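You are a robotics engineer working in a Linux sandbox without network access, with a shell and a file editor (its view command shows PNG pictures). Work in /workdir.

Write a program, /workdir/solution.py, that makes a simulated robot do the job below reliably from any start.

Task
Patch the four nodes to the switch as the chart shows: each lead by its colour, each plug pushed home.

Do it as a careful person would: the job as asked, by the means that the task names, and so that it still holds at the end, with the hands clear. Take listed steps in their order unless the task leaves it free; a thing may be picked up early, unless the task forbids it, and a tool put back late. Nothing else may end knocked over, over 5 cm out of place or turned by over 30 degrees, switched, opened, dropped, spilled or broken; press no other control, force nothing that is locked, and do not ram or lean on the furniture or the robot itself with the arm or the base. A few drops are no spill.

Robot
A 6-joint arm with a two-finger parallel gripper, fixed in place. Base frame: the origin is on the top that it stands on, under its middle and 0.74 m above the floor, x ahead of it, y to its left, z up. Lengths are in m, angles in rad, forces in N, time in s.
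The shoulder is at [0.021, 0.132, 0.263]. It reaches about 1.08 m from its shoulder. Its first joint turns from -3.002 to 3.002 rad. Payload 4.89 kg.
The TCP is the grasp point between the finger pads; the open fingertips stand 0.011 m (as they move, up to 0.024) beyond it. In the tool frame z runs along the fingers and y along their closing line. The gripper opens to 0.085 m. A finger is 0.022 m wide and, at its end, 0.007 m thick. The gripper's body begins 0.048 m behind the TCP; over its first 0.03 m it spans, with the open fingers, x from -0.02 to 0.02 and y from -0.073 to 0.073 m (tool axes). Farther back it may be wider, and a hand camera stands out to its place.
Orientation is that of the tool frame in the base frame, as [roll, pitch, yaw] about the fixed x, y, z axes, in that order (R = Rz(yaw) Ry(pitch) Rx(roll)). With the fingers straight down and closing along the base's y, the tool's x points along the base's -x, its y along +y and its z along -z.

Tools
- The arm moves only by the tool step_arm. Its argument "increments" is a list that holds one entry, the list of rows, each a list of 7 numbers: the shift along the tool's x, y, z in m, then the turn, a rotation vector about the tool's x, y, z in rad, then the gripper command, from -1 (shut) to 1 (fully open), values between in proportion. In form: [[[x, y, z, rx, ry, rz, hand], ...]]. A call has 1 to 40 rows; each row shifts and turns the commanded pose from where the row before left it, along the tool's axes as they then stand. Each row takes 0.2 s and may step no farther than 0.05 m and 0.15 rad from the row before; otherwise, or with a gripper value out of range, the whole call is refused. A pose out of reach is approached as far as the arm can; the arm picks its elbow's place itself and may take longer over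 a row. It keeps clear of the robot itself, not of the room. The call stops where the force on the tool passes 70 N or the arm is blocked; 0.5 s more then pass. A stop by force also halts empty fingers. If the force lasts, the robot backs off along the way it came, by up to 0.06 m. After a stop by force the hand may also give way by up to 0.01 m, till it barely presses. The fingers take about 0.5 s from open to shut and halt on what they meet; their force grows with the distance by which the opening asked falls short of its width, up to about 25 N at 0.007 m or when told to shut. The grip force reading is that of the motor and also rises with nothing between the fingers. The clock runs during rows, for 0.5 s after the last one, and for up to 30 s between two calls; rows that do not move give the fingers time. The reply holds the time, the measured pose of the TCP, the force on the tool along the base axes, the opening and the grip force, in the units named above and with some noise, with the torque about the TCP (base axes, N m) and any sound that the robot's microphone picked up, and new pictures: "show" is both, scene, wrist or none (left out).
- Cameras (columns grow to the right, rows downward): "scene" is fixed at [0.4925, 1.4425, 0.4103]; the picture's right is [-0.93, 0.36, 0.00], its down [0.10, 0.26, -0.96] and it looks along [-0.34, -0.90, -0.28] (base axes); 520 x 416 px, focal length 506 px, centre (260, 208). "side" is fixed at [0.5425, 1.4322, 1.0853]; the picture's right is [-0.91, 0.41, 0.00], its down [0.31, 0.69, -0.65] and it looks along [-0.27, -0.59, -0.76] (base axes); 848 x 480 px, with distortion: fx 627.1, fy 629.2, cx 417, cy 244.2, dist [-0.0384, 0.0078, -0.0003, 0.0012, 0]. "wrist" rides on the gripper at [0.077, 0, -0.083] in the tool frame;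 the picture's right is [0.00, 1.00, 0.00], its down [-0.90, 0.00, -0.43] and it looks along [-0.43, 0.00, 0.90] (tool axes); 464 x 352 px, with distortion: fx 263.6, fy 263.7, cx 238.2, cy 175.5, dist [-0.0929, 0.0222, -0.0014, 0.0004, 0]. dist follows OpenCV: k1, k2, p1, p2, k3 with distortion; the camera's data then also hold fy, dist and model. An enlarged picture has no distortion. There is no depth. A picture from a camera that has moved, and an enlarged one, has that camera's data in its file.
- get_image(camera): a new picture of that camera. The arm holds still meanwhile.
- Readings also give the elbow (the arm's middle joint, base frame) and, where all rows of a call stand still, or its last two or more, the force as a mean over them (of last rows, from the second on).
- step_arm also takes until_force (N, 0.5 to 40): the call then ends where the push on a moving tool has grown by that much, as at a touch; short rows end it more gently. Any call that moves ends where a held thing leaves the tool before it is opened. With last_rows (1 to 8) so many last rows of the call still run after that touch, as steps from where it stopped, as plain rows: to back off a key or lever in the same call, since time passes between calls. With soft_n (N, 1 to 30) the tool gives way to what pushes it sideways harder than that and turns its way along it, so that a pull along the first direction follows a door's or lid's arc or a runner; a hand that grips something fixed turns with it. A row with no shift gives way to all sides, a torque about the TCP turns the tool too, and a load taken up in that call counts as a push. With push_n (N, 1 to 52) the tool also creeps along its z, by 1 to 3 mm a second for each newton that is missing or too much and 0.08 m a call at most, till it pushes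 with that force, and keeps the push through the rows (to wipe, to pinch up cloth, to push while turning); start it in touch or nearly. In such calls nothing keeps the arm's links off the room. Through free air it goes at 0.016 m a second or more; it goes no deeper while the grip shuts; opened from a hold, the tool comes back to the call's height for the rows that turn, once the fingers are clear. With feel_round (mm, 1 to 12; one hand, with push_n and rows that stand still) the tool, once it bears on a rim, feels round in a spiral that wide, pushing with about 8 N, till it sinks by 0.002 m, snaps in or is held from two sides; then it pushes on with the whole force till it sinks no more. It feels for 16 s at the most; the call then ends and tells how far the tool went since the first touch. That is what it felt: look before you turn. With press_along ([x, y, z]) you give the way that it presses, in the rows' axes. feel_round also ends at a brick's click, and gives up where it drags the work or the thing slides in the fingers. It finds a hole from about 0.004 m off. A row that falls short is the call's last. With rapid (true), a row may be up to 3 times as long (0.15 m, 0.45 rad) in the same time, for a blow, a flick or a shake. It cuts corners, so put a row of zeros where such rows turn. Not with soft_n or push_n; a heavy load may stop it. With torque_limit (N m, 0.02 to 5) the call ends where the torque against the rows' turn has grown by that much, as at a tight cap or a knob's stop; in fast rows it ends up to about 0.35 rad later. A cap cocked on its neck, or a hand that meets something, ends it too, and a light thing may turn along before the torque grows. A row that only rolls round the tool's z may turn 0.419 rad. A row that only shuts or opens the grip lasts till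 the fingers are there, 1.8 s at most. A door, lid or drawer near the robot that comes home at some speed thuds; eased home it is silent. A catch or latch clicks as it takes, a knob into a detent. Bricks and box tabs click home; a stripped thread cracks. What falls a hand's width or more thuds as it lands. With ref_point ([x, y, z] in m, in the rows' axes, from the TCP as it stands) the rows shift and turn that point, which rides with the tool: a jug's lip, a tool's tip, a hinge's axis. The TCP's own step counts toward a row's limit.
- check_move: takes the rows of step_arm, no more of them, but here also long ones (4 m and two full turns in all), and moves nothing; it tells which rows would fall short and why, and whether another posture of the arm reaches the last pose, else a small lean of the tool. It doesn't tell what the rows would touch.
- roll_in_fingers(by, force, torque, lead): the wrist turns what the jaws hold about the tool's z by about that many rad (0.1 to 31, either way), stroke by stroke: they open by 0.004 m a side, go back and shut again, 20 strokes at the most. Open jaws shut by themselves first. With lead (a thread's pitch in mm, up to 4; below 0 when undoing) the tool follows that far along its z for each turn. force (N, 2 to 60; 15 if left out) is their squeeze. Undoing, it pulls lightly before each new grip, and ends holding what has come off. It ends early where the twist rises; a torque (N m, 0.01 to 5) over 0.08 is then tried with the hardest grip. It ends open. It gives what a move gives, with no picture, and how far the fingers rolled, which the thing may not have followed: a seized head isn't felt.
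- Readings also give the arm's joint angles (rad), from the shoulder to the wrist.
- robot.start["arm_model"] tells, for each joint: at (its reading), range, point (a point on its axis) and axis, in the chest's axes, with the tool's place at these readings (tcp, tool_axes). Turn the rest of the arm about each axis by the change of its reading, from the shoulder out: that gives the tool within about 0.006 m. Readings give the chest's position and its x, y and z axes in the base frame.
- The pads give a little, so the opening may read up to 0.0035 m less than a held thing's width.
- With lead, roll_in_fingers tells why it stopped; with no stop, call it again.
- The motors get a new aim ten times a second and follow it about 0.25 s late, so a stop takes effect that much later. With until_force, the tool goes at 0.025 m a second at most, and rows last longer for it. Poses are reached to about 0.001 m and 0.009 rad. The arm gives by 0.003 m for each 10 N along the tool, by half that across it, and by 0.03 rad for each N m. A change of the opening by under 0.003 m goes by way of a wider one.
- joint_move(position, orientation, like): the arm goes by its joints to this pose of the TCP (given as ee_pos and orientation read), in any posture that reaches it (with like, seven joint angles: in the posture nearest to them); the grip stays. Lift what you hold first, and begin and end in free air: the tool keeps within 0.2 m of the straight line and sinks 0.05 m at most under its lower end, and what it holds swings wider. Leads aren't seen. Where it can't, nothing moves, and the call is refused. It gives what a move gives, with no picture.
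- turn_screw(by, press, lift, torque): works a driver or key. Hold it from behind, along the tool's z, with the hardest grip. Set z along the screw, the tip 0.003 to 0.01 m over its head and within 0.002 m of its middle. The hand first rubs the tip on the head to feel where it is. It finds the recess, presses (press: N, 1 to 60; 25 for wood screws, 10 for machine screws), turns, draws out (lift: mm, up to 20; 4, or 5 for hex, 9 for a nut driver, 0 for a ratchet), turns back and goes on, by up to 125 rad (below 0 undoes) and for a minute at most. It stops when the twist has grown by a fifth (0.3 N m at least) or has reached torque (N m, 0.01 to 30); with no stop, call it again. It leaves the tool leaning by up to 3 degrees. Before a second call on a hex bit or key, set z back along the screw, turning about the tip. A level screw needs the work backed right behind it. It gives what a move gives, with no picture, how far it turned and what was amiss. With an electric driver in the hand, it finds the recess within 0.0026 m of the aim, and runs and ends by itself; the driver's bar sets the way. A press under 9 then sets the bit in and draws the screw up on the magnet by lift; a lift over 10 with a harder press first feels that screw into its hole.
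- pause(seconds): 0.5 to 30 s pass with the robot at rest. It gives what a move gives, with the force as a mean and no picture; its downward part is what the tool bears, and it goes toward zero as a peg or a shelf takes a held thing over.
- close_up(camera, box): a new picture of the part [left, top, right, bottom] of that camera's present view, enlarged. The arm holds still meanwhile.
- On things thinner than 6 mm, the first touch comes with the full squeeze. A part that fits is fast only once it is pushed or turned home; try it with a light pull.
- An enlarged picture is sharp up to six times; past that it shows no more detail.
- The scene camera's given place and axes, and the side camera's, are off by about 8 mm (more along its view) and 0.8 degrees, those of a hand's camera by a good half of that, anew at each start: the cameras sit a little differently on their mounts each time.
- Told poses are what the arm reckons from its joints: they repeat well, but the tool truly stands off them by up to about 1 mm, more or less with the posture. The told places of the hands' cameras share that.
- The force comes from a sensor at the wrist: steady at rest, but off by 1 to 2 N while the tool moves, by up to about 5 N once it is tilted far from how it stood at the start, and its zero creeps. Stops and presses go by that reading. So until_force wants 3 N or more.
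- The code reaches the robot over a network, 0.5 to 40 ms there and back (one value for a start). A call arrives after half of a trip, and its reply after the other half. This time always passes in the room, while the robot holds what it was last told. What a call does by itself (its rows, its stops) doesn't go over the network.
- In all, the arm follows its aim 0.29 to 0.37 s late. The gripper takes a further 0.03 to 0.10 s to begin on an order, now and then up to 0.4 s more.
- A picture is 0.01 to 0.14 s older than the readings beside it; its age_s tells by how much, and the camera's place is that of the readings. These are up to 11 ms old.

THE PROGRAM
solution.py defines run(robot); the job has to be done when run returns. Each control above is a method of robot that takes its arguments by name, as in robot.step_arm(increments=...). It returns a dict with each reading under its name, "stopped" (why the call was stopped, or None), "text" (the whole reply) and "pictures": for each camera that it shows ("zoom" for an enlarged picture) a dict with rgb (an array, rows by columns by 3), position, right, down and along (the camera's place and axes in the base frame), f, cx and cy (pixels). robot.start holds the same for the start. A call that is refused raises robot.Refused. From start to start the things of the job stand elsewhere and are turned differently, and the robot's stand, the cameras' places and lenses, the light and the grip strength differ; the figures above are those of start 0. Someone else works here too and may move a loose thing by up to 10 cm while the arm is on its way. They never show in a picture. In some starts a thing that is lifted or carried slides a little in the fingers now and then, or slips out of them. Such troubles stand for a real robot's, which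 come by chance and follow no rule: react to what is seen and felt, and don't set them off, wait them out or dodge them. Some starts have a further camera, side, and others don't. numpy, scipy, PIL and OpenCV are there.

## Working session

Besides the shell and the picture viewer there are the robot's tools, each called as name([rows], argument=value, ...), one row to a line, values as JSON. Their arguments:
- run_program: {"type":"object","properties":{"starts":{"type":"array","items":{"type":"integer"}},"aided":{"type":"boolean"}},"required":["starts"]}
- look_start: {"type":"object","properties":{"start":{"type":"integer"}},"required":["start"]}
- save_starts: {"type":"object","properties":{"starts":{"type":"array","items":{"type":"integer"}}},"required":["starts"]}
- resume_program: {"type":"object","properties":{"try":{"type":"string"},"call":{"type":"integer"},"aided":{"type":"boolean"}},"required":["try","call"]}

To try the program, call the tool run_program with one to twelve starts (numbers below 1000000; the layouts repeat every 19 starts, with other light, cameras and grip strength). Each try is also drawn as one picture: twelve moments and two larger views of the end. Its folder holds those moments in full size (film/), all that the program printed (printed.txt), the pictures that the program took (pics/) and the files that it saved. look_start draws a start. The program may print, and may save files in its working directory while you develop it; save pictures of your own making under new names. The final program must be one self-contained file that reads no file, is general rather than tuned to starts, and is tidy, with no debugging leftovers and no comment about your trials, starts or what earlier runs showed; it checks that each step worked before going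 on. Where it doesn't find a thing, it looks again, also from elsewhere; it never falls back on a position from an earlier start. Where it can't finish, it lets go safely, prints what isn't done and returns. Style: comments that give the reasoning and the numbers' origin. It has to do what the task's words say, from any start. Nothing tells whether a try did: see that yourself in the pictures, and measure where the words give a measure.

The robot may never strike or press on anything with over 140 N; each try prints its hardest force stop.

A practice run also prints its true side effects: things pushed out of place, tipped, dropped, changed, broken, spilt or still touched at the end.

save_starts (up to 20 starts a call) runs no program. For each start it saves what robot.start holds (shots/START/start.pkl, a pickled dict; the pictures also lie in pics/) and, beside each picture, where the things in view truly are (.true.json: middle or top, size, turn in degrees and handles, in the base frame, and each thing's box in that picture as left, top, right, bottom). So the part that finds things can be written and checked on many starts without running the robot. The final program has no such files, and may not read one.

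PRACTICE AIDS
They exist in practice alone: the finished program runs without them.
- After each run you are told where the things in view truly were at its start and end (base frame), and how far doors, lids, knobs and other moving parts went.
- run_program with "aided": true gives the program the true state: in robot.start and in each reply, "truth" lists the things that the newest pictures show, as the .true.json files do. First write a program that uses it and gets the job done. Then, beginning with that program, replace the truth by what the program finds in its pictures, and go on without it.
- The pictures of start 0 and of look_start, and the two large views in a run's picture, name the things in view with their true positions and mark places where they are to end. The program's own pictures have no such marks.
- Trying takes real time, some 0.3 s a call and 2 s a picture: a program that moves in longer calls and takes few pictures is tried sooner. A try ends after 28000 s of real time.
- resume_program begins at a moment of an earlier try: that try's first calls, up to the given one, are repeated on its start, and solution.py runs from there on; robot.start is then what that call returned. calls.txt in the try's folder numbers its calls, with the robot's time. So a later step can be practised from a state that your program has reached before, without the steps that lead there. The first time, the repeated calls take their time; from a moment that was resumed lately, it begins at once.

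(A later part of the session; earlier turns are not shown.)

View /workdir/runs/002_start18/pics/000_side.png

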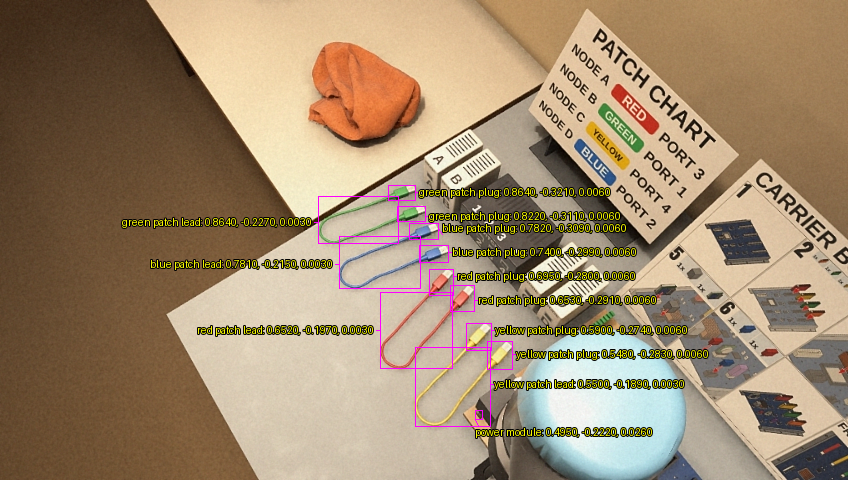

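```bash
cd /workdir; python3 -c "
import pickle, numpy as np, cv2
ims=[]
for i in [1,2,3,7,8,9,14,11,5]:
    s=pickle.load(open(f'shots/{i}/start.pkl','rb'))
    im=s['pictures']['wrist']['rgb'][:,:,::-1].copy(); cv2.putText(im,str(i),(5,25),0,1,(255,255,255),2); ims.append(im)
cv2.imwrite('v/wr.png',np.vstack([np.hstack(ims[i*3:i*3+3]) for i in range(3)]))
for i in range(19):
    s=pickle.load(open(f'shots/{i}/start.pkl','rb'))
    p=s['pictures']['wrist']; print(i,p['f'],p['fy'],p['cx'],p['cy'],p['dist'],s['pictures']['scene']['f'])
"
```

```text
0 263.6 263.7 238.2 175.5 [-0.0929  0.0222 -0.0014  0.0004  0.    ] 506.1
1 263.6 263.7 238.2 175.5 [-0.0929  0.0222 -0.0014  0.0004  0.    ] 523.8
2 263.6 263.7 238.2 175.5 [-0.0929  0.0222 -0.0014  0.0004  0.    ] 525.4
3 263.6 263.7 238.2 175.5 [-0.0929  0.0222 -0.0014  0.0004  0.    ] 489.5
4 263.6 263.7 238.2 175.5 [-0.0929  0.0222 -0.0014  0.0004  0.    ] 536.6
5 263.6 263.7 238.2 175.5 [-0.0929  0.0222 -0.0014  0.0004  0.    ] 531.7
6 263.6 263.7 238.2 175.5 [-0.0929  0.0222 -0.0014  0.0004  0.    ] 435.0
7 263.6 263.7 238.2 175.5 [-0.0929  0.0222 -0.0014  0.0004  0.    ] 571.5
8 263.6 263.7 238.2 175.5 [-0.0929  0.0222 -0.0014  0.0004  0.    ] 571.5
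9 263.6 263.7 238.2 175.5 [-0.0929  0.0222 -0.0014  0.0004  0.    ] 571.5
10 263.6 263.7 238.2 175.5 [-0.0929  0.0222 -0.0014  0.0004  0.    ] 533.6
11 263.6 263.7 238.2 175.5 [-0.0929  0.0222 -0.0014  0.0004  0.    ] 515.5
12 263.6 263.7 238.2 175.5 [-0.0929  0.0222 -0.0014  0.0004  0.    ] 535.3
13 263.6 263.7 238.2 175.5 [-0.0929  0.0222 -0.0014  0.0004  0.    ] 568.4
14 263.6 263.7 238.2 175.5 [-0.0929  0.0222 -0.0014  0.0004  0.    ] 546.7
15 263.6 263.7 238.2 175.5 [-0.0929  0.0222 -0.0014  0.0004  0.    ] 536.3
16 263.6 263.7 238.2 175.5 [-0.0929  0.0222 -0.0014  0.0004  0.    ] 487.8
17 263.6 263.7 238.2 175.5 [-0.0929  0.0222 -0.0014  0.0004  0.    ] 502.9
18 263.6 263.7 238.2 175.5 [-0.0929  0.0222 -0.0014  0.0004  0.    ] 540.5
```

View /workdir/v/wr.png

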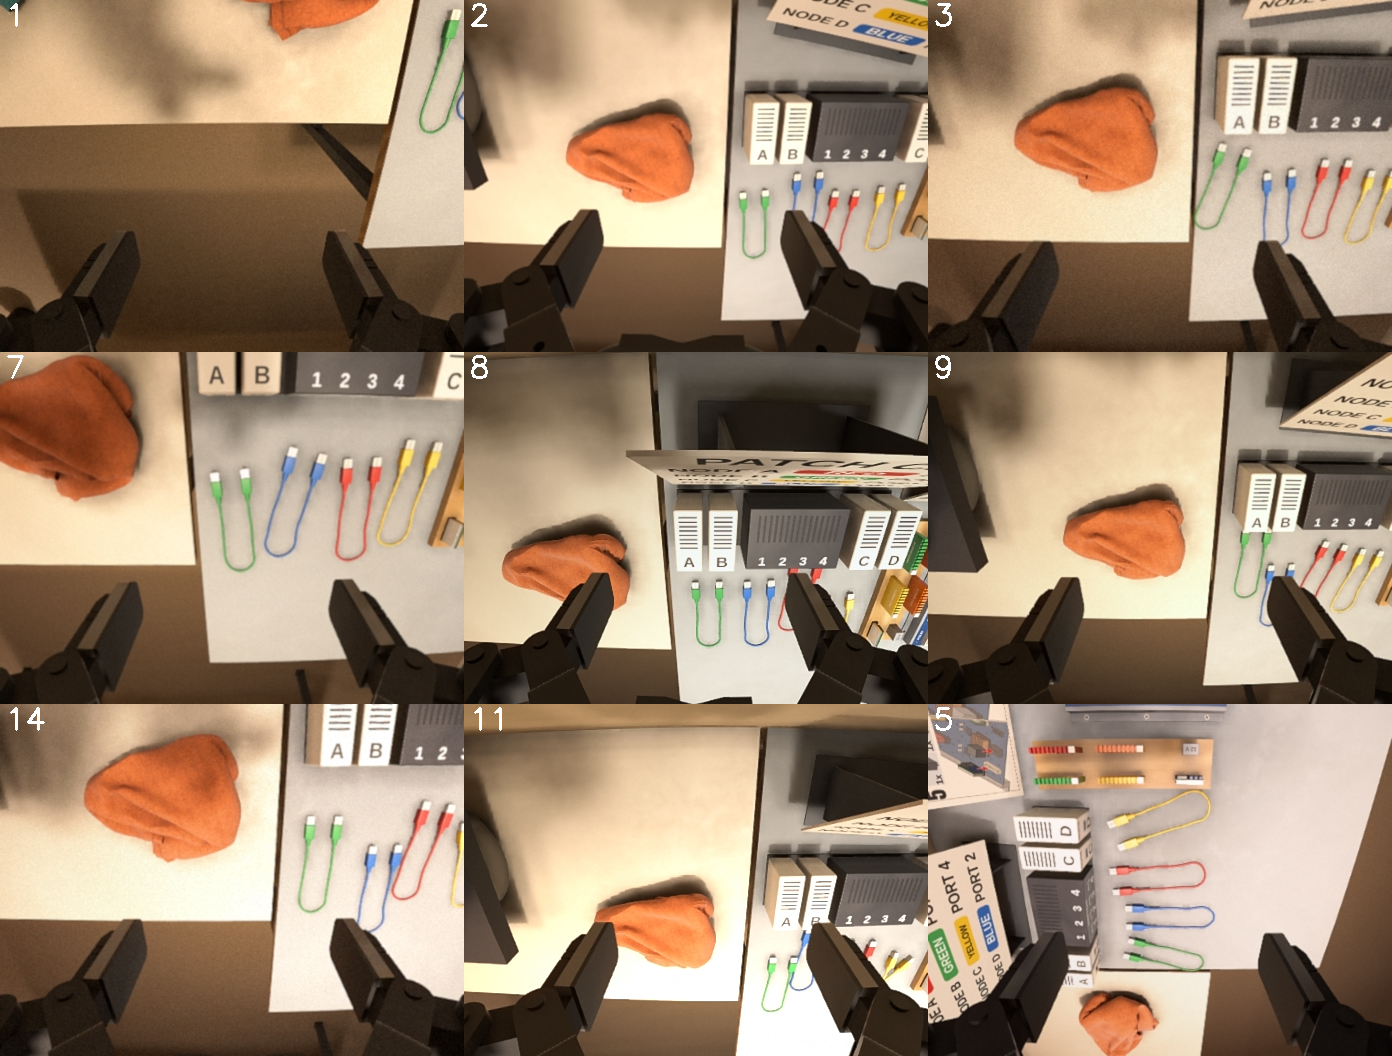

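```bash
cd /workdir; python3 -c "
import pickle, numpy as np
from scipy.spatial.transform import Rotation as Ro
np.set_printoptions(precision=4,suppress=True)
for i in range(19):
    s=pickle.load(open(f'shots/{i}/start.pkl','rb'))
    p=s['pictures']['wrist']; R=Ro.from_euler('xyz',s['orientation']).as_matrix()
    print(i,R.T@(p['position']-np.array(s['ee_pos'])),R.T@p['right'],R.T@p['along'])
"
cat > solution.py <<'EOF'
import numpy as np, pickle
from scipy.spatial.transform import Rotation as Ro
np.set_printoptions(precision=4,suppress=True)
def pose(r): return np.array(r['ee_pos']), Ro.from_euler('xyz',r['orientation']).as_matrix()
def down(yaw,tilt=0.):
    x=np.array([np.cos(yaw),np.sin(yaw),0]); z=np.array([0,0,-1.]); R=np.c_[x,np.cross(z,x),z]
    return R@Ro.from_rotvec([0,-tilt,0]).as_matrix()
def run(robot):
    st={'r':robot.start}
    def go(p,R,hand=1,**kw):
        p0,R0=pose(st['r']); p=np.array(p)
        rv=Ro.from_matrix(R0.T@R).as_rotvec()
        n=int(max(1,np.ceil(np.linalg.norm(p-p0)/0.045),np.ceil(np.linalg.norm(rv)/0.14)))
        rows=[];Rc=R0
        for i in range(n):
            rows.append(list(Rc.T@(p-p0)/n)+list(rv/n)+[hand]); Rc=Rc@Ro.from_rotvec(rv/n).as_matrix()
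        r=robot.step_arm(increments=[rows],**kw); st['r']=r
        print(r['text']); print('err',pose(r)[0]-p, Ro.from_matrix(pose(r)[1].T@R).as_rotvec()); return r
    pics={}
    def snap(name,boxes=()):
        r=robot.get_image(camera='wrist'); pics[name]=r['pictures']['wrist']
        for i,b in enumerate(boxes):
            z=robot.close_up(camera='wrist',box=b); pics[name+f'z{i}']=z['pictures']['zoom']
            if i==0: print(z['text'], {k:(v if k!='rgb' else v.shape) for k,v in z['pictures']['zoom'].items()})
    go([0.2,0.6,0.3],down(np.pi/2*1.0))
    go([0.2,0.73,0.25],down(0)); snap('a',[[0,0,464,352],[116,50,348,226]])
    go([0.2,0.73,0.12],down(0,0.4)); snap('b',[[0,0,464,352],[116,50,348,226]])
    go([0.14,0.72,0.07],down(0,0.5)); snap('c',[[116,50,348,226]])
    go([0.14,0.61,0.07],down(0,0.5)); snap('d',[[116,50,348,226]])
    go([0.14,0.84,0.07],down(0,0.5)); snap('e',[[116,50,348,226]])
    go([0.17,0.78,0.05],down(0,0.0)); snap('f',[[116,50,348,226]])
    go([0.2,0.73,0.2],down(0,0.9)); snap('g',[[116,0,348,176]])
    pickle.dump(pics,open('pics.pkl','wb'))
EOF
```

```text
0 [ 0.0763 -0.0003 -0.0833] [ 0.      1.     -0.0015] [-0.4308  0.0014  0.9024]
1 [ 0.0775  0.0006 -0.0834] [0.0007 1.     0.0003] [-0.4303  0.      0.9027]
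2 [ 0.0772 -0.0004 -0.0833] [ 0.0013  1.     -0.0001] [-0.4289  0.0006  0.9034]
3 [ 0.0758 -0.     -0.0838] [-0.0001  1.     -0.0008] [-0.4294  0.0007  0.9031]
4 [ 0.0776 -0.0002 -0.0833] [-0.      1.     -0.0001] [-0.4304  0.0001  0.9026]
5 [ 0.077   0.0004 -0.0834] [0.0004 1.     0.0008] [-0.43   -0.0006  0.9029]
6 [ 0.0771  0.0004 -0.0835] [ 0.0006  1.     -0.0011] [-0.4307  0.0012  0.9025]
7 [ 0.0769  0.0004 -0.0834] [-0.0008  1.      0.0015] [-0.4297 -0.0017  0.903 ]
8 [ 0.0774 -0.0007 -0.0833] [0.0003 1.     0.0007] [-0.4317 -0.0005  0.902 ]
9 [ 0.0763  0.0002 -0.0834] [-0.0006  1.      0.0001] [-0.4312 -0.0004  0.9023]
10 [ 0.0768 -0.0007 -0.0833] [0.0003 1.     0.0015] [-0.431  -0.0012  0.9023]
11 [ 0.0761  0.     -0.0831] [-0.001  1.     0.   ] [-0.4309 -0.0005  0.9024]
12 [ 0.0774 -0.0003 -0.0831] [ 0.0002  1.     -0.0007] [-0.429   0.0007  0.9033]
13 [ 0.0745 -0.0008 -0.0797] [ 0.0005  1.     -0.0014] [-0.4285  0.0015  0.9035]
14 [ 0.0765  0.0005 -0.0835] [-0.0002  1.      0.0016] [-0.4287 -0.0015  0.9034]
15 [ 0.0772 -0.0007 -0.0835] [-0.0005  1.     -0.0011] [-0.4293  0.0007  0.9032]
16 [ 0.076   0.0006 -0.0835] [0.0014 1.     0.0006] [-0.4295 -0.      0.9031]
17 [ 0.0764 -0.0003 -0.083 ] [-0.0005  1.      0.0007] [-0.4311 -0.0008  0.9022]
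18 [ 0.0777  0.     -0.0834] [-0.0006  1.      0.001 ] [-0.4297 -0.0012  0.903 ]
```

run_program(starts=[7], aided=true)

```text
start 7: the program ran to its end; ended at 10 s after 24 calls; force stops 0; side effects: none; picture: runs/003_start7/film.png
truly, at the start (base frame, m): red patch lead middle [0.283, 0.798, 0.003]; red patch plug middle [0.193, 0.77, 0.006], turned 94.0 degrees; red patch plug middle [0.19, 0.813, 0.006], turned 94.0 degrees; green patch lead middle [0.3, 0.613, 0.003]; green patch plug middle [0.212, 0.582, 0.006], turned 96.0 degrees; green patch plug middle [0.207, 0.625, 0.006], turned 96.0 degrees; yellow patch lead middle [0.257, 0.871, 0.003]; yellow patch plug middle [0.165, 0.855, 0.006], turned 87.0 degrees; yellow patch plug middle [0.168, 0.898, 0.006], turned 87.0 degrees; blue patch lead middle [0.271, 0.687, 0.003]; blue patch plug middle [0.177, 0.684, 0.006], turned 78.0 degrees; blue patch plug middle [0.186, 0.727, 0.006], turned 78.0 degrees; patch rig middle [0.038, 0.74, 0.04], turned 90.0 degrees; orange t-shirt middle [0.127, 0.393, 0.03], its own corners (two of the hem, then the upper outer ends) [[0.162, 0.382, 0.002], [0.152, 0.324, 0.002], [0.171, 0.361, 0.023], [0.092, 0.393, 0.002]], the middle of its top edge [0.093, 0.329, 0.002], 21% lying open; patch chart middle [-0.098, 0.76, 0.13], turned 91.0 degrees; yellow node module middle [0.178, 0.955, 0.031], turned 90.0 degrees
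truly, at the end (base frame, m): red patch lead middle [0.283, 0.798, 0.003]; red patch plug middle [0.193, 0.77, 0.006], turned 94.0 degrees; red patch plug middle [0.19, 0.813, 0.006], turned 94.0 degrees; green patch lead middle [0.3, 0.613, 0.003]; green patch plug middle [0.212, 0.582, 0.006], turned 96.0 degrees; green patch plug middle [0.207, 0.625, 0.006], turned 96.0 degrees; yellow patch lead middle [0.257, 0.871, 0.003]; yellow patch plug middle [0.165, 0.855, 0.006], turned 87.0 degrees; yellow patch plug middle [0.168, 0.898, 0.006], turned 87.0 degrees; blue patch lead middle [0.271, 0.687, 0.003]; blue patch plug middle [0.177, 0.684, 0.006], turned 78.0 degrees; blue patch plug middle [0.186, 0.727, 0.006], turned 78.0 degrees; patch rig middle [0.038, 0.74, 0.04], turned 90.0 degrees; orange t-shirt middle [0.127, 0.393, 0.03], its own corners (two of the hem, then the upper outer ends) [[0.162, 0.382, 0.002], [0.152, 0.324, 0.002], [0.171, 0.361, 0.023], [0.092, 0.393, 0.002]], the middle of its top edge [0.093, 0.329, 0.002], 21% lying open; patch chart middle [-0.098, 0.76, 0.13], turned 91.0 degrees; yellow node module middle [0.178, 0.955, 0.031], turned 90.0 degrees
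of reach, approached as far as the arm can: row 1 (row 1: joint 6 at its end (1 is at the shoulder); short by 0.029 m and 0.122 rad)
joints allow a turn about the tool's z of: [0.0, -6.109]
chest position: [0.0002, -0.0001, 0.263]
chest axes: [[1.0, 0.0, 0.0], [0.0, 1.0, 0.0], [0.0, 0.0, 1.0]]
err [ 0.0623 -0.2096  0.2132] [ 0.2971 -0.4171  1.1918]
1.93 times; it has an f, cx and cy of its own {'position': array([0.2303, 0.7037, 0.3658]), 'right': array([ 0.9381, -0.3462, -0.016 ]), 'down': array([-0.3039, -0.844 ,  0.4418]), 'along': array([-0.1665, -0.4096, -0.8969]), 'f': 508.3, 'cx': 245.0, 'cy': 252.8, 'age_s': 0.025, 'rgb': (354, 464, 3)}
time: 9.2
ee_pos: [0.2036, 0.6306, 0.2814]
orientation: [-3.121, 0.004, 1.209]
wrist_force: [0.2, 0.4, 0.4]
moment: [-0.07, 0.02, 0.0]
gripper_width: 0.0852
grasp_force: 0.1
joint angles: [1.131, 0.396, 0.0, 1.517, 1.906, 1.55, 3.063]
elbow: [0.123, 0.151, 0.6548]
out of reach, approached as far as the arm can: row 1 (row 1: joint 6 at its end (1 is at the shoulder); short by 0.029 m and 0.14 rad)
joints allow a turn about the tool's z of: [0.0, -6.109]
chest position: [0.0002, -0.0001, 0.263]
chest axes: [[1.0, 0.0, 0.0], [0.0, 1.0, 0.0], [0.0, 0.0, 1.0]]
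err [ 0.0336 -0.1494  0.2314] [-0.0156  0.0159  1.2089]
1.93 times; it has an f, cx and cy of its own {'position': array([0.2323, 0.7028, 0.3642]), 'right': array([ 0.9351, -0.3539, -0.0215]), 'down': array([-0.3098, -0.8451,  0.4357]), 'along': array([-0.1722, -0.4007, -0.8999]), 'f': 508.3, 'cx': 245.0, 'cy': 252.8, 'age_s': 0.025, 'rgb': (354, 464, 3)}
time: 10.1
ee_pos: [0.2042, 0.6319, 0.2801]
orientation: [-3.112, 0.022, 1.209]
wrist_force: [-0.2, 0.2, -0.3]
moment: [-0.03, -0.04, 0.0]
gripper_width: 0.0852
grasp_force: 0.1
joint angles: [1.127, 0.408, 0.0, 1.497, 1.881, 1.543, 3.06]
elbow: [0.1259, 0.155, 0.653]
out of reach, approached as far as the arm can: row 1 (row 1: joint 6 at its end (1 is at the shoulder); short by 0.011 m and 0.122 rad)
joints allow a turn about the tool's z of: [0.0, -6.109]
chest position: [0.0002, -0.0001, 0.263]
chest axes: [[1.0, 0.0, 0.0], [0.0, 1.0, 0.0], [0.0, 0.0, 1.0]]
err [ 0.0042 -0.0981  0.0801] [ 0.5287 -0.7481  1.1242]
1.89 times; it has an f, cx and cy of its own {'position': array([0.2343, 0.7053, 0.3618]), 'right': array([ 0.9347, -0.3543, -0.0295]), 'down': array([-0.3037, -0.839 ,  0.4514]), 'along': array([-0.1847, -0.413 , -0.8918]), 'f': 499.4, 'cx': 245.0, 'cy': 352.1, 'age_s': 0.046, 'rgb': (354, 464, 3)}
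```

```bash
cd /workdir; sed -i 's/go(\[0.2,0.6,0.3\],down(np.pi\/2\*1.0))/go([0.2,0.6,0.3],down(-np.pi\/2*1.0))/; s/print(r\[.text.\]); print(.err./print(r["stopped"],"err"/; /if i==0: print/d' solution.py; grep -n "print" solution.py; ls runs/003_start7 runs/003_start7/pics | head -30; cat runs/003_start7/calls.txt | head -8
```

```text
3:np.set_printoptions(precision=4,suppress=True)
18:        print(r["stopped"],"err",pose(r)[0]-p, Ro.from_matrix(pose(r)[1].T@R).as_rotvec()); return r
runs/003_start7:
calls.txt
film
film.png
pics
pics.pkl
printed.txt
solution.py

runs/003_start7/pics:
000_scene.json
000_scene.png
000_side.json
000_side.png
000_wrist.json
000_wrist.png
003_wrist.json
003_wrist.png
004_zoom.json
004_zoom.png
005_zoom.json
005_zoom.png
008_wrist.json
008_wrist.png
009_zoom.json
009_zoom.png
010_zoom.json
010_zoom.png
012_wrist.json
012_wrist.png
1 3.1 s step_arm
2 4.4 s step_arm
3 4.4 s get_image
4 4.5 s close_up
5 4.5 s close_up
6 5.4 s step_arm
7 5.4 s get_image
8 5.4 s close_up
```

run_program(starts=[7], aided=true)

```text
start 7: the program ran to its end; ended at 16 s after 24 calls; force stops 0; side effects: none; picture: runs/004_start7/film.png
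truly, at the start (base frame, m): red patch lead middle [0.283, 0.798, 0.003]; red patch plug middle [0.193, 0.77, 0.006], turned 94.0 degrees; red patch plug middle [0.19, 0.813, 0.006], turned 94.0 degrees; green patch lead middle [0.3, 0.613, 0.003]; green patch plug middle [0.212, 0.582, 0.006], turned 96.0 degrees; green patch plug middle [0.207, 0.625, 0.006], turned 96.0 degrees; yellow patch lead middle [0.257, 0.871, 0.003]; yellow patch plug middle [0.165, 0.855, 0.006], turned 87.0 degrees; yellow patch plug middle [0.168, 0.898, 0.006], turned 87.0 degrees; blue patch lead middle [0.271, 0.687, 0.003]; blue patch plug middle [0.177, 0.684, 0.006], turned 78.0 degrees; blue patch plug middle [0.186, 0.727, 0.006], turned 78.0 degrees; patch rig middle [0.038, 0.74, 0.04], turned 90.0 degrees; orange t-shirt middle [0.127, 0.393, 0.03], its own corners (two of the hem, then the upper outer ends) [[0.162, 0.382, 0.002], [0.152, 0.324, 0.002], [0.171, 0.361, 0.023], [0.092, 0.393, 0.002]], the middle of its top edge [0.093, 0.329, 0.002], 21% lying open; patch chart middle [-0.098, 0.76, 0.13], turned 91.0 degrees; yellow node module middle [0.178, 0.955, 0.031], turned 90.0 degrees
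truly, at the end (base frame, m): red patch lead middle [0.283, 0.798, 0.003]; red patch plug middle [0.193, 0.77, 0.006], turned 94.0 degrees; red patch plug middle [0.19, 0.813, 0.006], turned 94.0 degrees; green patch lead middle [0.3, 0.613, 0.003]; green patch plug middle [0.212, 0.582, 0.006], turned 96.0 degrees; green patch plug middle [0.207, 0.625, 0.006], turned 96.0 degrees; yellow patch lead middle [0.257, 0.871, 0.003]; yellow patch plug middle [0.165, 0.855, 0.006], turned 87.0 degrees; yellow patch plug middle [0.168, 0.898, 0.006], turned 87.0 degrees; blue patch lead middle [0.271, 0.687, 0.003]; blue patch plug middle [0.177, 0.684, 0.006], turned 78.0 degrees; blue patch plug middle [0.186, 0.727, 0.006], turned 78.0 degrees; patch rig middle [0.038, 0.74, 0.04], turned 90.0 degrees; yellow node module middle [0.178, 0.955, 0.031], turned 90.0 degrees; power module middle [0.278, 0.955, 0.026], turned 90.0 degrees; green node module middle [0.083, 0.955, 0.031], turned 90.0 degrees
None err [-0.0003  0.0004 -0.0004] [-0.0016  0.004  -0.0002]
None err [ 0.0003 -0.0007  0.0006] [0.0056 0.002  0.002 ]
None err [-0.0001  0.0009 -0.0003] [ 0.0016 -0.002  -0.    ]
None err [-0.0001  0.     -0.0005] [-0.0006 -0.001   0.0018]
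None err [-0.0006  0.     -0.0003] [-0.0026  0.001   0.0018]
None err [ 0.001  -0.0006 -0.0001] [ 0.0012  0.001  -0.0044]
None err [0.0001 0.0006 0.001 ] [-0.0036  0.002  -0.005 ]
None err [-0.0006  0.0002 -0.0009] [-0.0004 -0.01    0.    ]
```

```bash
cd /workdir; cat > mont.py <<'EOF'
import sys,cv2,numpy as np
def mont(ims,out,cols=3,w=None,labels=None):
    o=[]
    for i,im in enumerate(ims):
        if isinstance(im,str): lab=im.split('/')[-1]; im=cv2.imread(im)
        else: lab=labels[i] if labels else str(i); im=im.copy()
        if w: im=cv2.resize(im,(w,int(im.shape[0]*w/im.shape[1])),interpolation=cv2.INTER_CUBIC)
        cv2.putText(im,lab,(4,14),0,0.5,(255,0,255),1); o.append(im)
    H=max(i.shape[0] for i in o);W=max(i.shape[1] for i in o)
    o=[cv2.copyMakeBorder(i,0,H-i.shape[0],0,W-i.shape[1],0) for i in o]
    while len(o)%cols:o.append(o[0]*0)
    cv2.imwrite(out,np.vstack([np.hstack(o[i:i+cols]) for i in range(0,len(o),cols)]))
if __name__=='__main__': mont(sys.argv[4:],sys.argv[1],int(sys.argv[2]),int(sys.argv[3]) or None)
EOF
cd runs/004_start7/pics; ls *.png; python3 /workdir/mont.py /workdir/v/m.png 4 0 $(ls *.png | grep -v 000_)
```

```text
000_scene.png
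000_side.png
000_wrist.png
004_wrist.png
005_zoom.png
006_zoom.png
008_wrist.png
009_zoom.png
010_zoom.png
012_wrist.png
013_zoom.png
015_wrist.png
016_zoom.png
019_wrist.png
020_zoom.png
022_wrist.png
023_zoom.png
025_wrist.png
026_zoom.png
```

View /workdir/v/m.png

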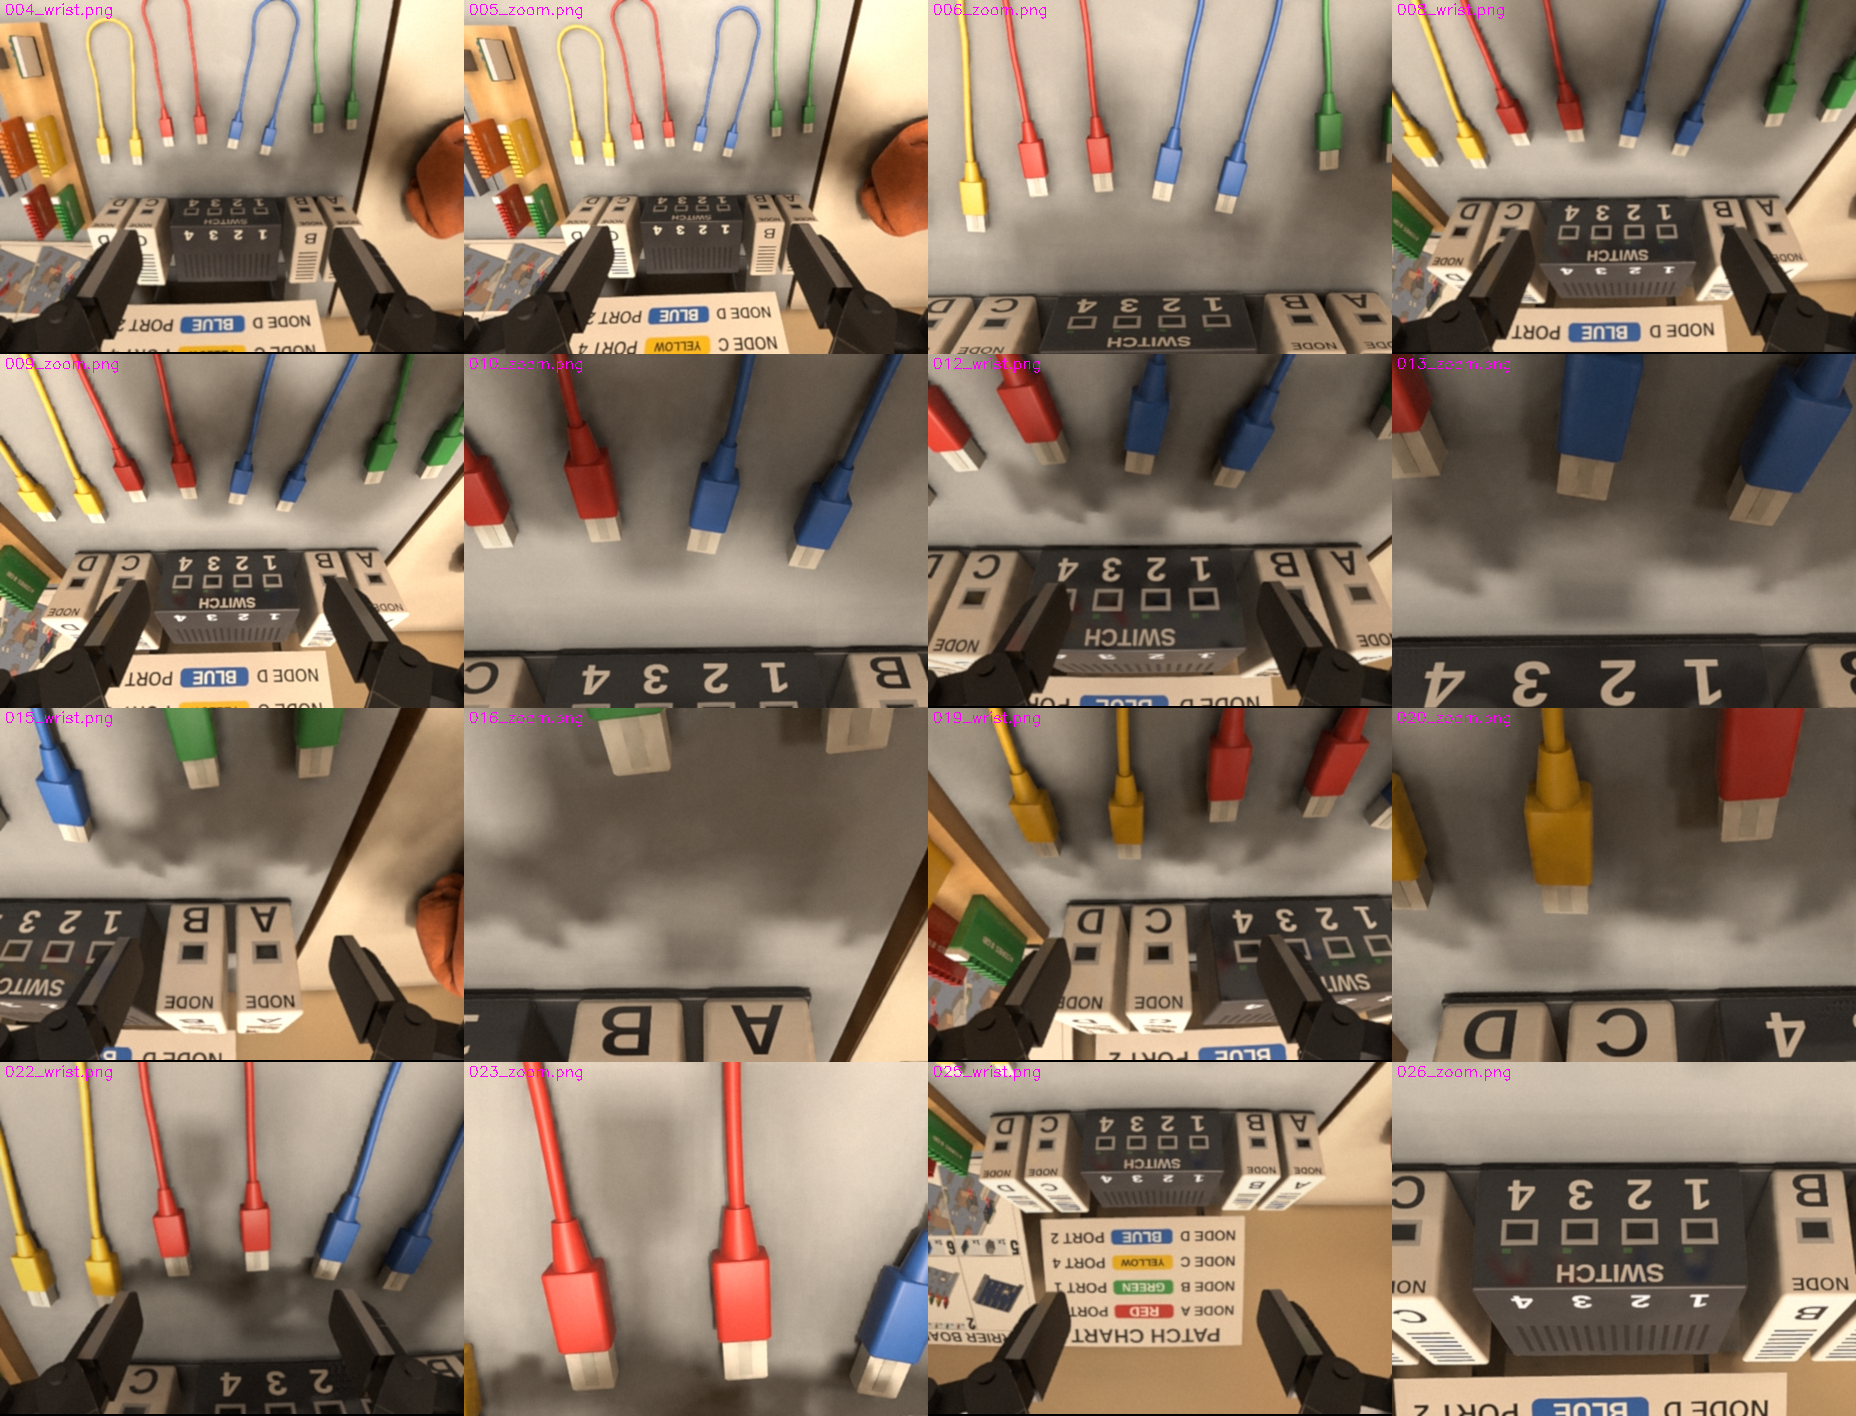

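```bash
cd /workdir; cat > solution.py <<'EOF'
import numpy as np, pickle, json
from scipy.spatial.transform import Rotation as Ro
np.set_printoptions(precision=4,suppress=True)
def pose(r): return np.array(r['ee_pos']), Ro.from_euler('xyz',r['orientation']).as_matrix()
def down(yaw,tilt=0.):
    x=np.array([np.cos(yaw),np.sin(yaw),0]); z=np.array([0,0,-1.]); R=np.c_[x,np.cross(z,x),z]
    return R@Ro.from_rotvec([0,-tilt,0]).as_matrix()
def run(robot):
    st={'r':robot.start}
    def go(p,R,hand=1,**kw):
        p0,R0=pose(st['r']); p=np.array(p)
        rv=Ro.from_matrix(R0.T@R).as_rotvec()
        n=int(max(1,np.ceil(np.linalg.norm(p-p0)/0.045),np.ceil(np.linalg.norm(rv)/0.14)))
        rows=[];Rc=R0
        for i in range(n):
            rows.append(list(Rc.T@(p-p0)/n)+list(rv/n)+[hand]); Rc=Rc@Ro.from_rotvec(rv/n).as_matrix()
        rows+=[[0]*6+[hand]]*3
        r=robot.step_arm(increments=[rows],**kw); st['r']=r
        print(r["stopped"],"err",pose(r)[0]-p, Ro.from_matrix(pose(r)[1].T@R).as_rotvec(),r['gripper_width']); return r
    pics={}
    def snap(name,boxes=(),cam='wrist'):
        r=robot.get_image(camera=cam); pics[name]=r['pictures'][cam]; pics[name]['truth']=r.get('truth'); pics[name]['pose']=pose(st['r'])
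        for i,b in enumerate(boxes):
            z=robot.close_up(camera=cam,box=b); pics[name+f'z{i}']=z['pictures']['zoom']
        return r
    go([0.2,0.6,0.3],down(-np.pi/2*1.0))
    go([0.2,0.73,0.2],down(0,0.9)); r=snap('g',[[30,30,200,160],[150,30,320,160],[250,30,420,160]])
    print(list(r), [t for t in r['truth'] if 'rig' in t['name'] or 'chart' in t['name']] if isinstance(r['truth'],list) else r['truth'])
    go([0.13,0.70,0.06],down(0,0.7),hand=-0.6); snap('c',[[160,100,320,220],[160,160,320,280]])
    go([0.13,0.62,0.06],down(0,0.7),hand=-0.6); snap('d',[[160,100,320,220]])
    go([0.16,0.77,0.035],down(0,0.0),hand=-0.6); snap('e',[[180,90,300,210]])
    go([0.20,0.77,0.06],down(0,0.0),hand=-1); snap('f',[[180,150,300,270]])
    go([0.20,0.77,0.10],down(0,0.0),hand=-0.6)
    go([0.20,0.74,0.04],down(-1.2,0.6),hand=1); snap('h',[[140,100,340,260]])
    go([0.20,0.74,0.2],down(0,0.),hand=1);
    go([0.10,0.74,0.2],down(0,0.),hand=1); snap('i')
    pickle.dump(pics,open('pics.pkl','wb'))
EOF
```

```text
(no output)
```

run_program(starts=[7], aided=true)

```text
start 7: the program ran to its end; ended at 26 s after 26 calls; force stops 0; side effects: none; picture: runs/005_start7/film.png
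truly, at the start (base frame, m): red patch lead middle [0.283, 0.798, 0.003]; red patch plug middle [0.193, 0.77, 0.006], turned 94.0 degrees; red patch plug middle [0.19, 0.813, 0.006], turned 94.0 degrees; green patch lead middle [0.3, 0.613, 0.003]; green patch plug middle [0.212, 0.582, 0.006], turned 96.0 degrees; green patch plug middle [0.207, 0.625, 0.006], turned 96.0 degrees; yellow patch lead middle [0.257, 0.871, 0.003]; yellow patch plug middle [0.165, 0.855, 0.006], turned 87.0 degrees; yellow patch plug middle [0.168, 0.898, 0.006], turned 87.0 degrees; blue patch lead middle [0.271, 0.687, 0.003]; blue patch plug middle [0.177, 0.684, 0.006], turned 78.0 degrees; blue patch plug middle [0.186, 0.727, 0.006], turned 78.0 degrees; patch rig middle [0.038, 0.74, 0.04], turned 90.0 degrees; orange t-shirt middle [0.127, 0.393, 0.03], its own corners (two of the hem, then the upper outer ends) [[0.162, 0.382, 0.002], [0.152, 0.324, 0.002], [0.171, 0.361, 0.023], [0.092, 0.393, 0.002]], the middle of its top edge [0.093, 0.329, 0.002], 21% lying open; patch chart middle [-0.098, 0.76, 0.13], turned 91.0 degrees; yellow node module middle [0.178, 0.955, 0.031], turned 90.0 degrees
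truly, at the end (base frame, m): red patch lead middle [0.283, 0.798, 0.003]; red patch plug middle [0.193, 0.77, 0.006], turned 94.0 degrees; red patch plug middle [0.19, 0.813, 0.006], turned 94.0 degrees; green patch lead middle [0.3, 0.613, 0.003]; green patch plug middle [0.212, 0.582, 0.006], turned 96.0 degrees; green patch plug middle [0.207, 0.625, 0.006], turned 96.0 degrees; yellow patch lead middle [0.257, 0.871, 0.003]; yellow patch plug middle [0.165, 0.855, 0.006], turned 87.0 degrees; yellow patch plug middle [0.168, 0.898, 0.006], turned 87.0 degrees; blue patch lead middle [0.271, 0.687, 0.003]; blue patch plug middle [0.177, 0.684, 0.006], turned 78.0 degrees; blue patch plug middle [0.186, 0.727, 0.006], turned 78.0 degrees; patch rig middle [0.038, 0.74, 0.04], turned 90.0 degrees; patch chart middle [-0.098, 0.76, 0.13], turned 91.0 degrees; green node module middle [0.083, 0.955, 0.031], turned 90.0 degrees; yellow node module middle [0.178, 0.955, 0.031], turned 90.0 degrees
None err [-0.0001  0.0001 -0.0003] [0.0006 0.002  0.0018] 0.0852
None err [ 0.0002 -0.0002 -0.0001] [-0.0003  0.003  -0.0031] 0.0852
['stopped', 'text', 'taken', 'truth', 'pictures'] [{'name': 'patch rig', 'centre': [0.038, 0.74, 0.04], 'size': [0.34, 0.1, 0.079], 'yaw': 90.0, 'tilt': 0, 'foot_top_z': [0.0, 0.079]}]
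None err [0.0009 0.0002 0.    ] [-0.0004 -0.003   0.0038] 0.0173
None err [-0.0001  0.      0.0002] [ 0.003   0.002  -0.0031] 0.0173
None err [-0.0006 -0.0003  0.0006] [-0.0016 -0.002  -0.002 ] 0.0173
None err [ 0.0005 -0.0002  0.0003] [-0.0016 -0.002  -0.002 ] 0.0
None err [-0.0001  0.0002 -0.0003] [-0.0016 -0.002  -0.002 ] 0.0168
None err [ 0.0002 -0.0003 -0.0002] [0.0073 0.004  0.0025] 0.0852
None err [0.     0.0012 0.0002] [-0.0004  0.002  -0.003 ] 0.0852
None err [-0.0003  0.     -0.0001] [ 0.0056 -0.004   0.002 ] 0.0852
```

```bash
cd /workdir/runs/005_start7/pics;  python3 /workdir/mont.py /workdir/v/m.png 4 0 $(ls *.png | grep -v 000_)
```

```text
(no output)
```

View /workdir/v/m.png

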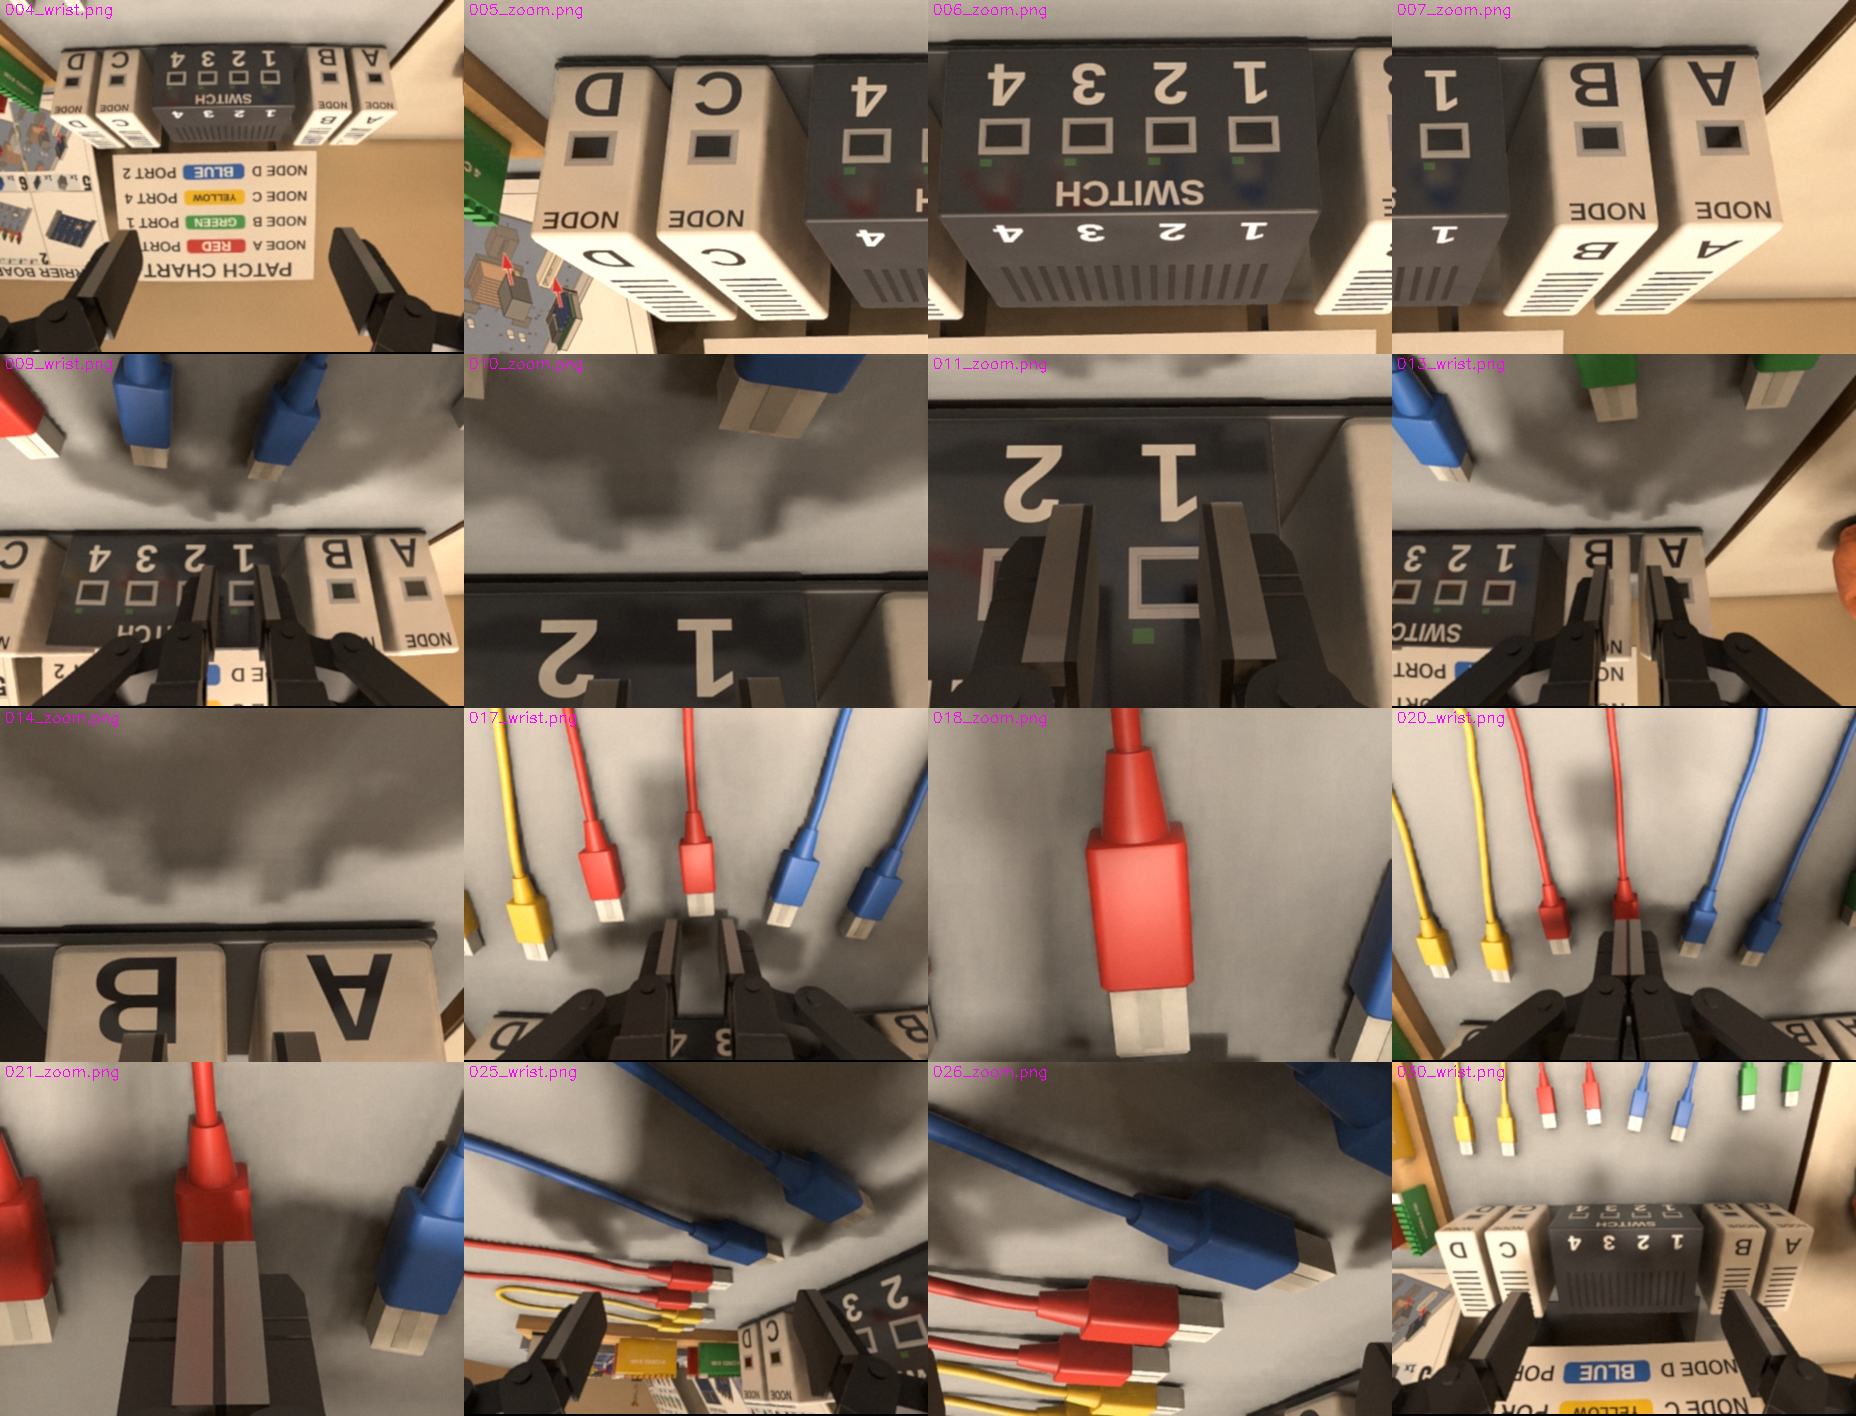

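```bash
cd /workdir; cat > dev.py <<'EOF'
import numpy as np, cv2, pickle
from scipy.spatial.transform import Rotation as Ro
np.set_printoptions(precision=4,suppress=True,linewidth=160)
def axes(p): return np.c_[p['right'],p['down'],p['along']]
def proj(p,X,pos=None,A=None):
    pos=p['position'] if pos is None else pos; A=axes(p) if A is None else A
    c=(np.asarray(X)-pos)@A; x=c[...,0]/c[...,2]; y=c[...,1]/c[...,2]
    if p.get('dist') is not None:
        k1,k2,p1,p2,k3=p['dist']; r=x*x+y*y; g=1+k1*r+k2*r*r+k3*r**3
        x,y=x*g+2*p1*x*y+p2*(r+2*x*x), y*g+p1*(r+2*y*y)+2*p2*x*y
    return np.stack([p['f']*x+p['cx'],p.get('fy',p['f'])*y+p['cy']],-1)
def warp(p,X,**k):
    uv=proj(p,X,**k).astype(np.float32)-0.5
    return cv2.remap(p['rgb'],uv[...,0],uv[...,1],cv2.INTER_CUBIC)
EOF
python3 -c "
from dev import *
P=pickle.load(open('runs/005_start7/pics.pkl','rb')); Q=pickle.load(open('runs/004_start7/pics.pkl','rb'))
y,z=np.meshgrid(np.arange(0.56,0.92,0.0002),np.arange(0.085,-0.005,-0.0002))
X=np.stack([y*0+0.085,y,z],-1)
o=[warp(p,X) for p in [P['g'],np.max([0]) or P['gz1'],P['c'],Q['a'],Q['d'],Q['e']]]
o[1]=np.maximum(np.maximum(warp(P['gz0'],X)*(y>0.8)[...,None],o[1]*((y<=0.8)&(y>0.68))[...,None]),warp(P['gz2'],X)*(y<=0.68)[...,None]).astype(np.uint8)
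cv2.imwrite('v/m.png',np.vstack([i[120:340] if k!=1 else i for k,i in enumerate(o)])[:,:,::-1])
for k in ['g','gz0','gz1','c','cz1']: print({a:b for a,b in P[k].items() if a not in('rgb','truth')})
"
```

```text
{'position': array([0.3129, 0.7299, 0.1912]), 'right': array([-0.0025, -1.    ,  0.0038]), 'down': array([-0.2201,  0.0043,  0.9755]), 'along': array([-0.9755,  0.0016, -0.2201]), 'f': 263.6, 'cx': 238.2, 'cy': 175.5, 'fy': 263.7, 'dist': array([-0.0929,  0.0222, -0.0014,  0.0004,  0.    ]), 'model': 'radial', 'age_s': 0.039, 'pose': (array([0.2002, 0.7298, 0.1999]), array([[ 0.6192, -0.0022, -0.7852],
       [-0.0031, -1.    ,  0.0003],
       [-0.7852,  0.0022, -0.6193]]))}
{'position': array([0.3129, 0.7299, 0.1912]), 'right': array([-0.0026, -1.    ,  0.0038]), 'down': array([-0.22  ,  0.0043,  0.9755]), 'along': array([-0.9755,  0.0016, -0.22  ]), 'f': 655.6, 'cx': 559.1, 'cy': 391.1, 'age_s': 0.036}
{'position': array([0.3129, 0.7299, 0.1912]), 'right': array([-0.0026, -1.    ,  0.0038]), 'down': array([-0.22  ,  0.0043,  0.9755]), 'along': array([-0.9755,  0.0017, -0.22  ]), 'f': 691.4, 'cx': 240.9, 'cy': 395.0, 'age_s': 0.032}
{'position': array([0.2428, 0.7011, 0.0748]), 'right': array([ 0.0024, -1.    , -0.0017]), 'down': array([-0.4151, -0.0025,  0.9098]), 'along': array([-0.9098, -0.0015, -0.4151]), 'f': 263.6, 'cx': 238.2, 'cy': 175.5, 'fy': 263.7, 'dist': array([-0.0929,  0.0222, -0.0014,  0.0004,  0.    ]), 'model': 'radial', 'age_s': 0.048, 'pose': (array([0.1309, 0.7002, 0.06  ]), array([[ 0.7668,  0.0027, -0.6419],
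       [ 0.0038, -1.    ,  0.0004],
       [-0.6419, -0.0028, -0.7668]]))}
{'position': array([0.2429, 0.7011, 0.0748]), 'right': array([ 0.0024, -1.    , -0.0017]), 'down': array([-0.4151, -0.0025,  0.9098]), 'along': array([-0.9098, -0.0015, -0.4151]), 'f': 745.9, 'cx': 226.7, 'cy': 47.6, 'age_s': 0.041}
```

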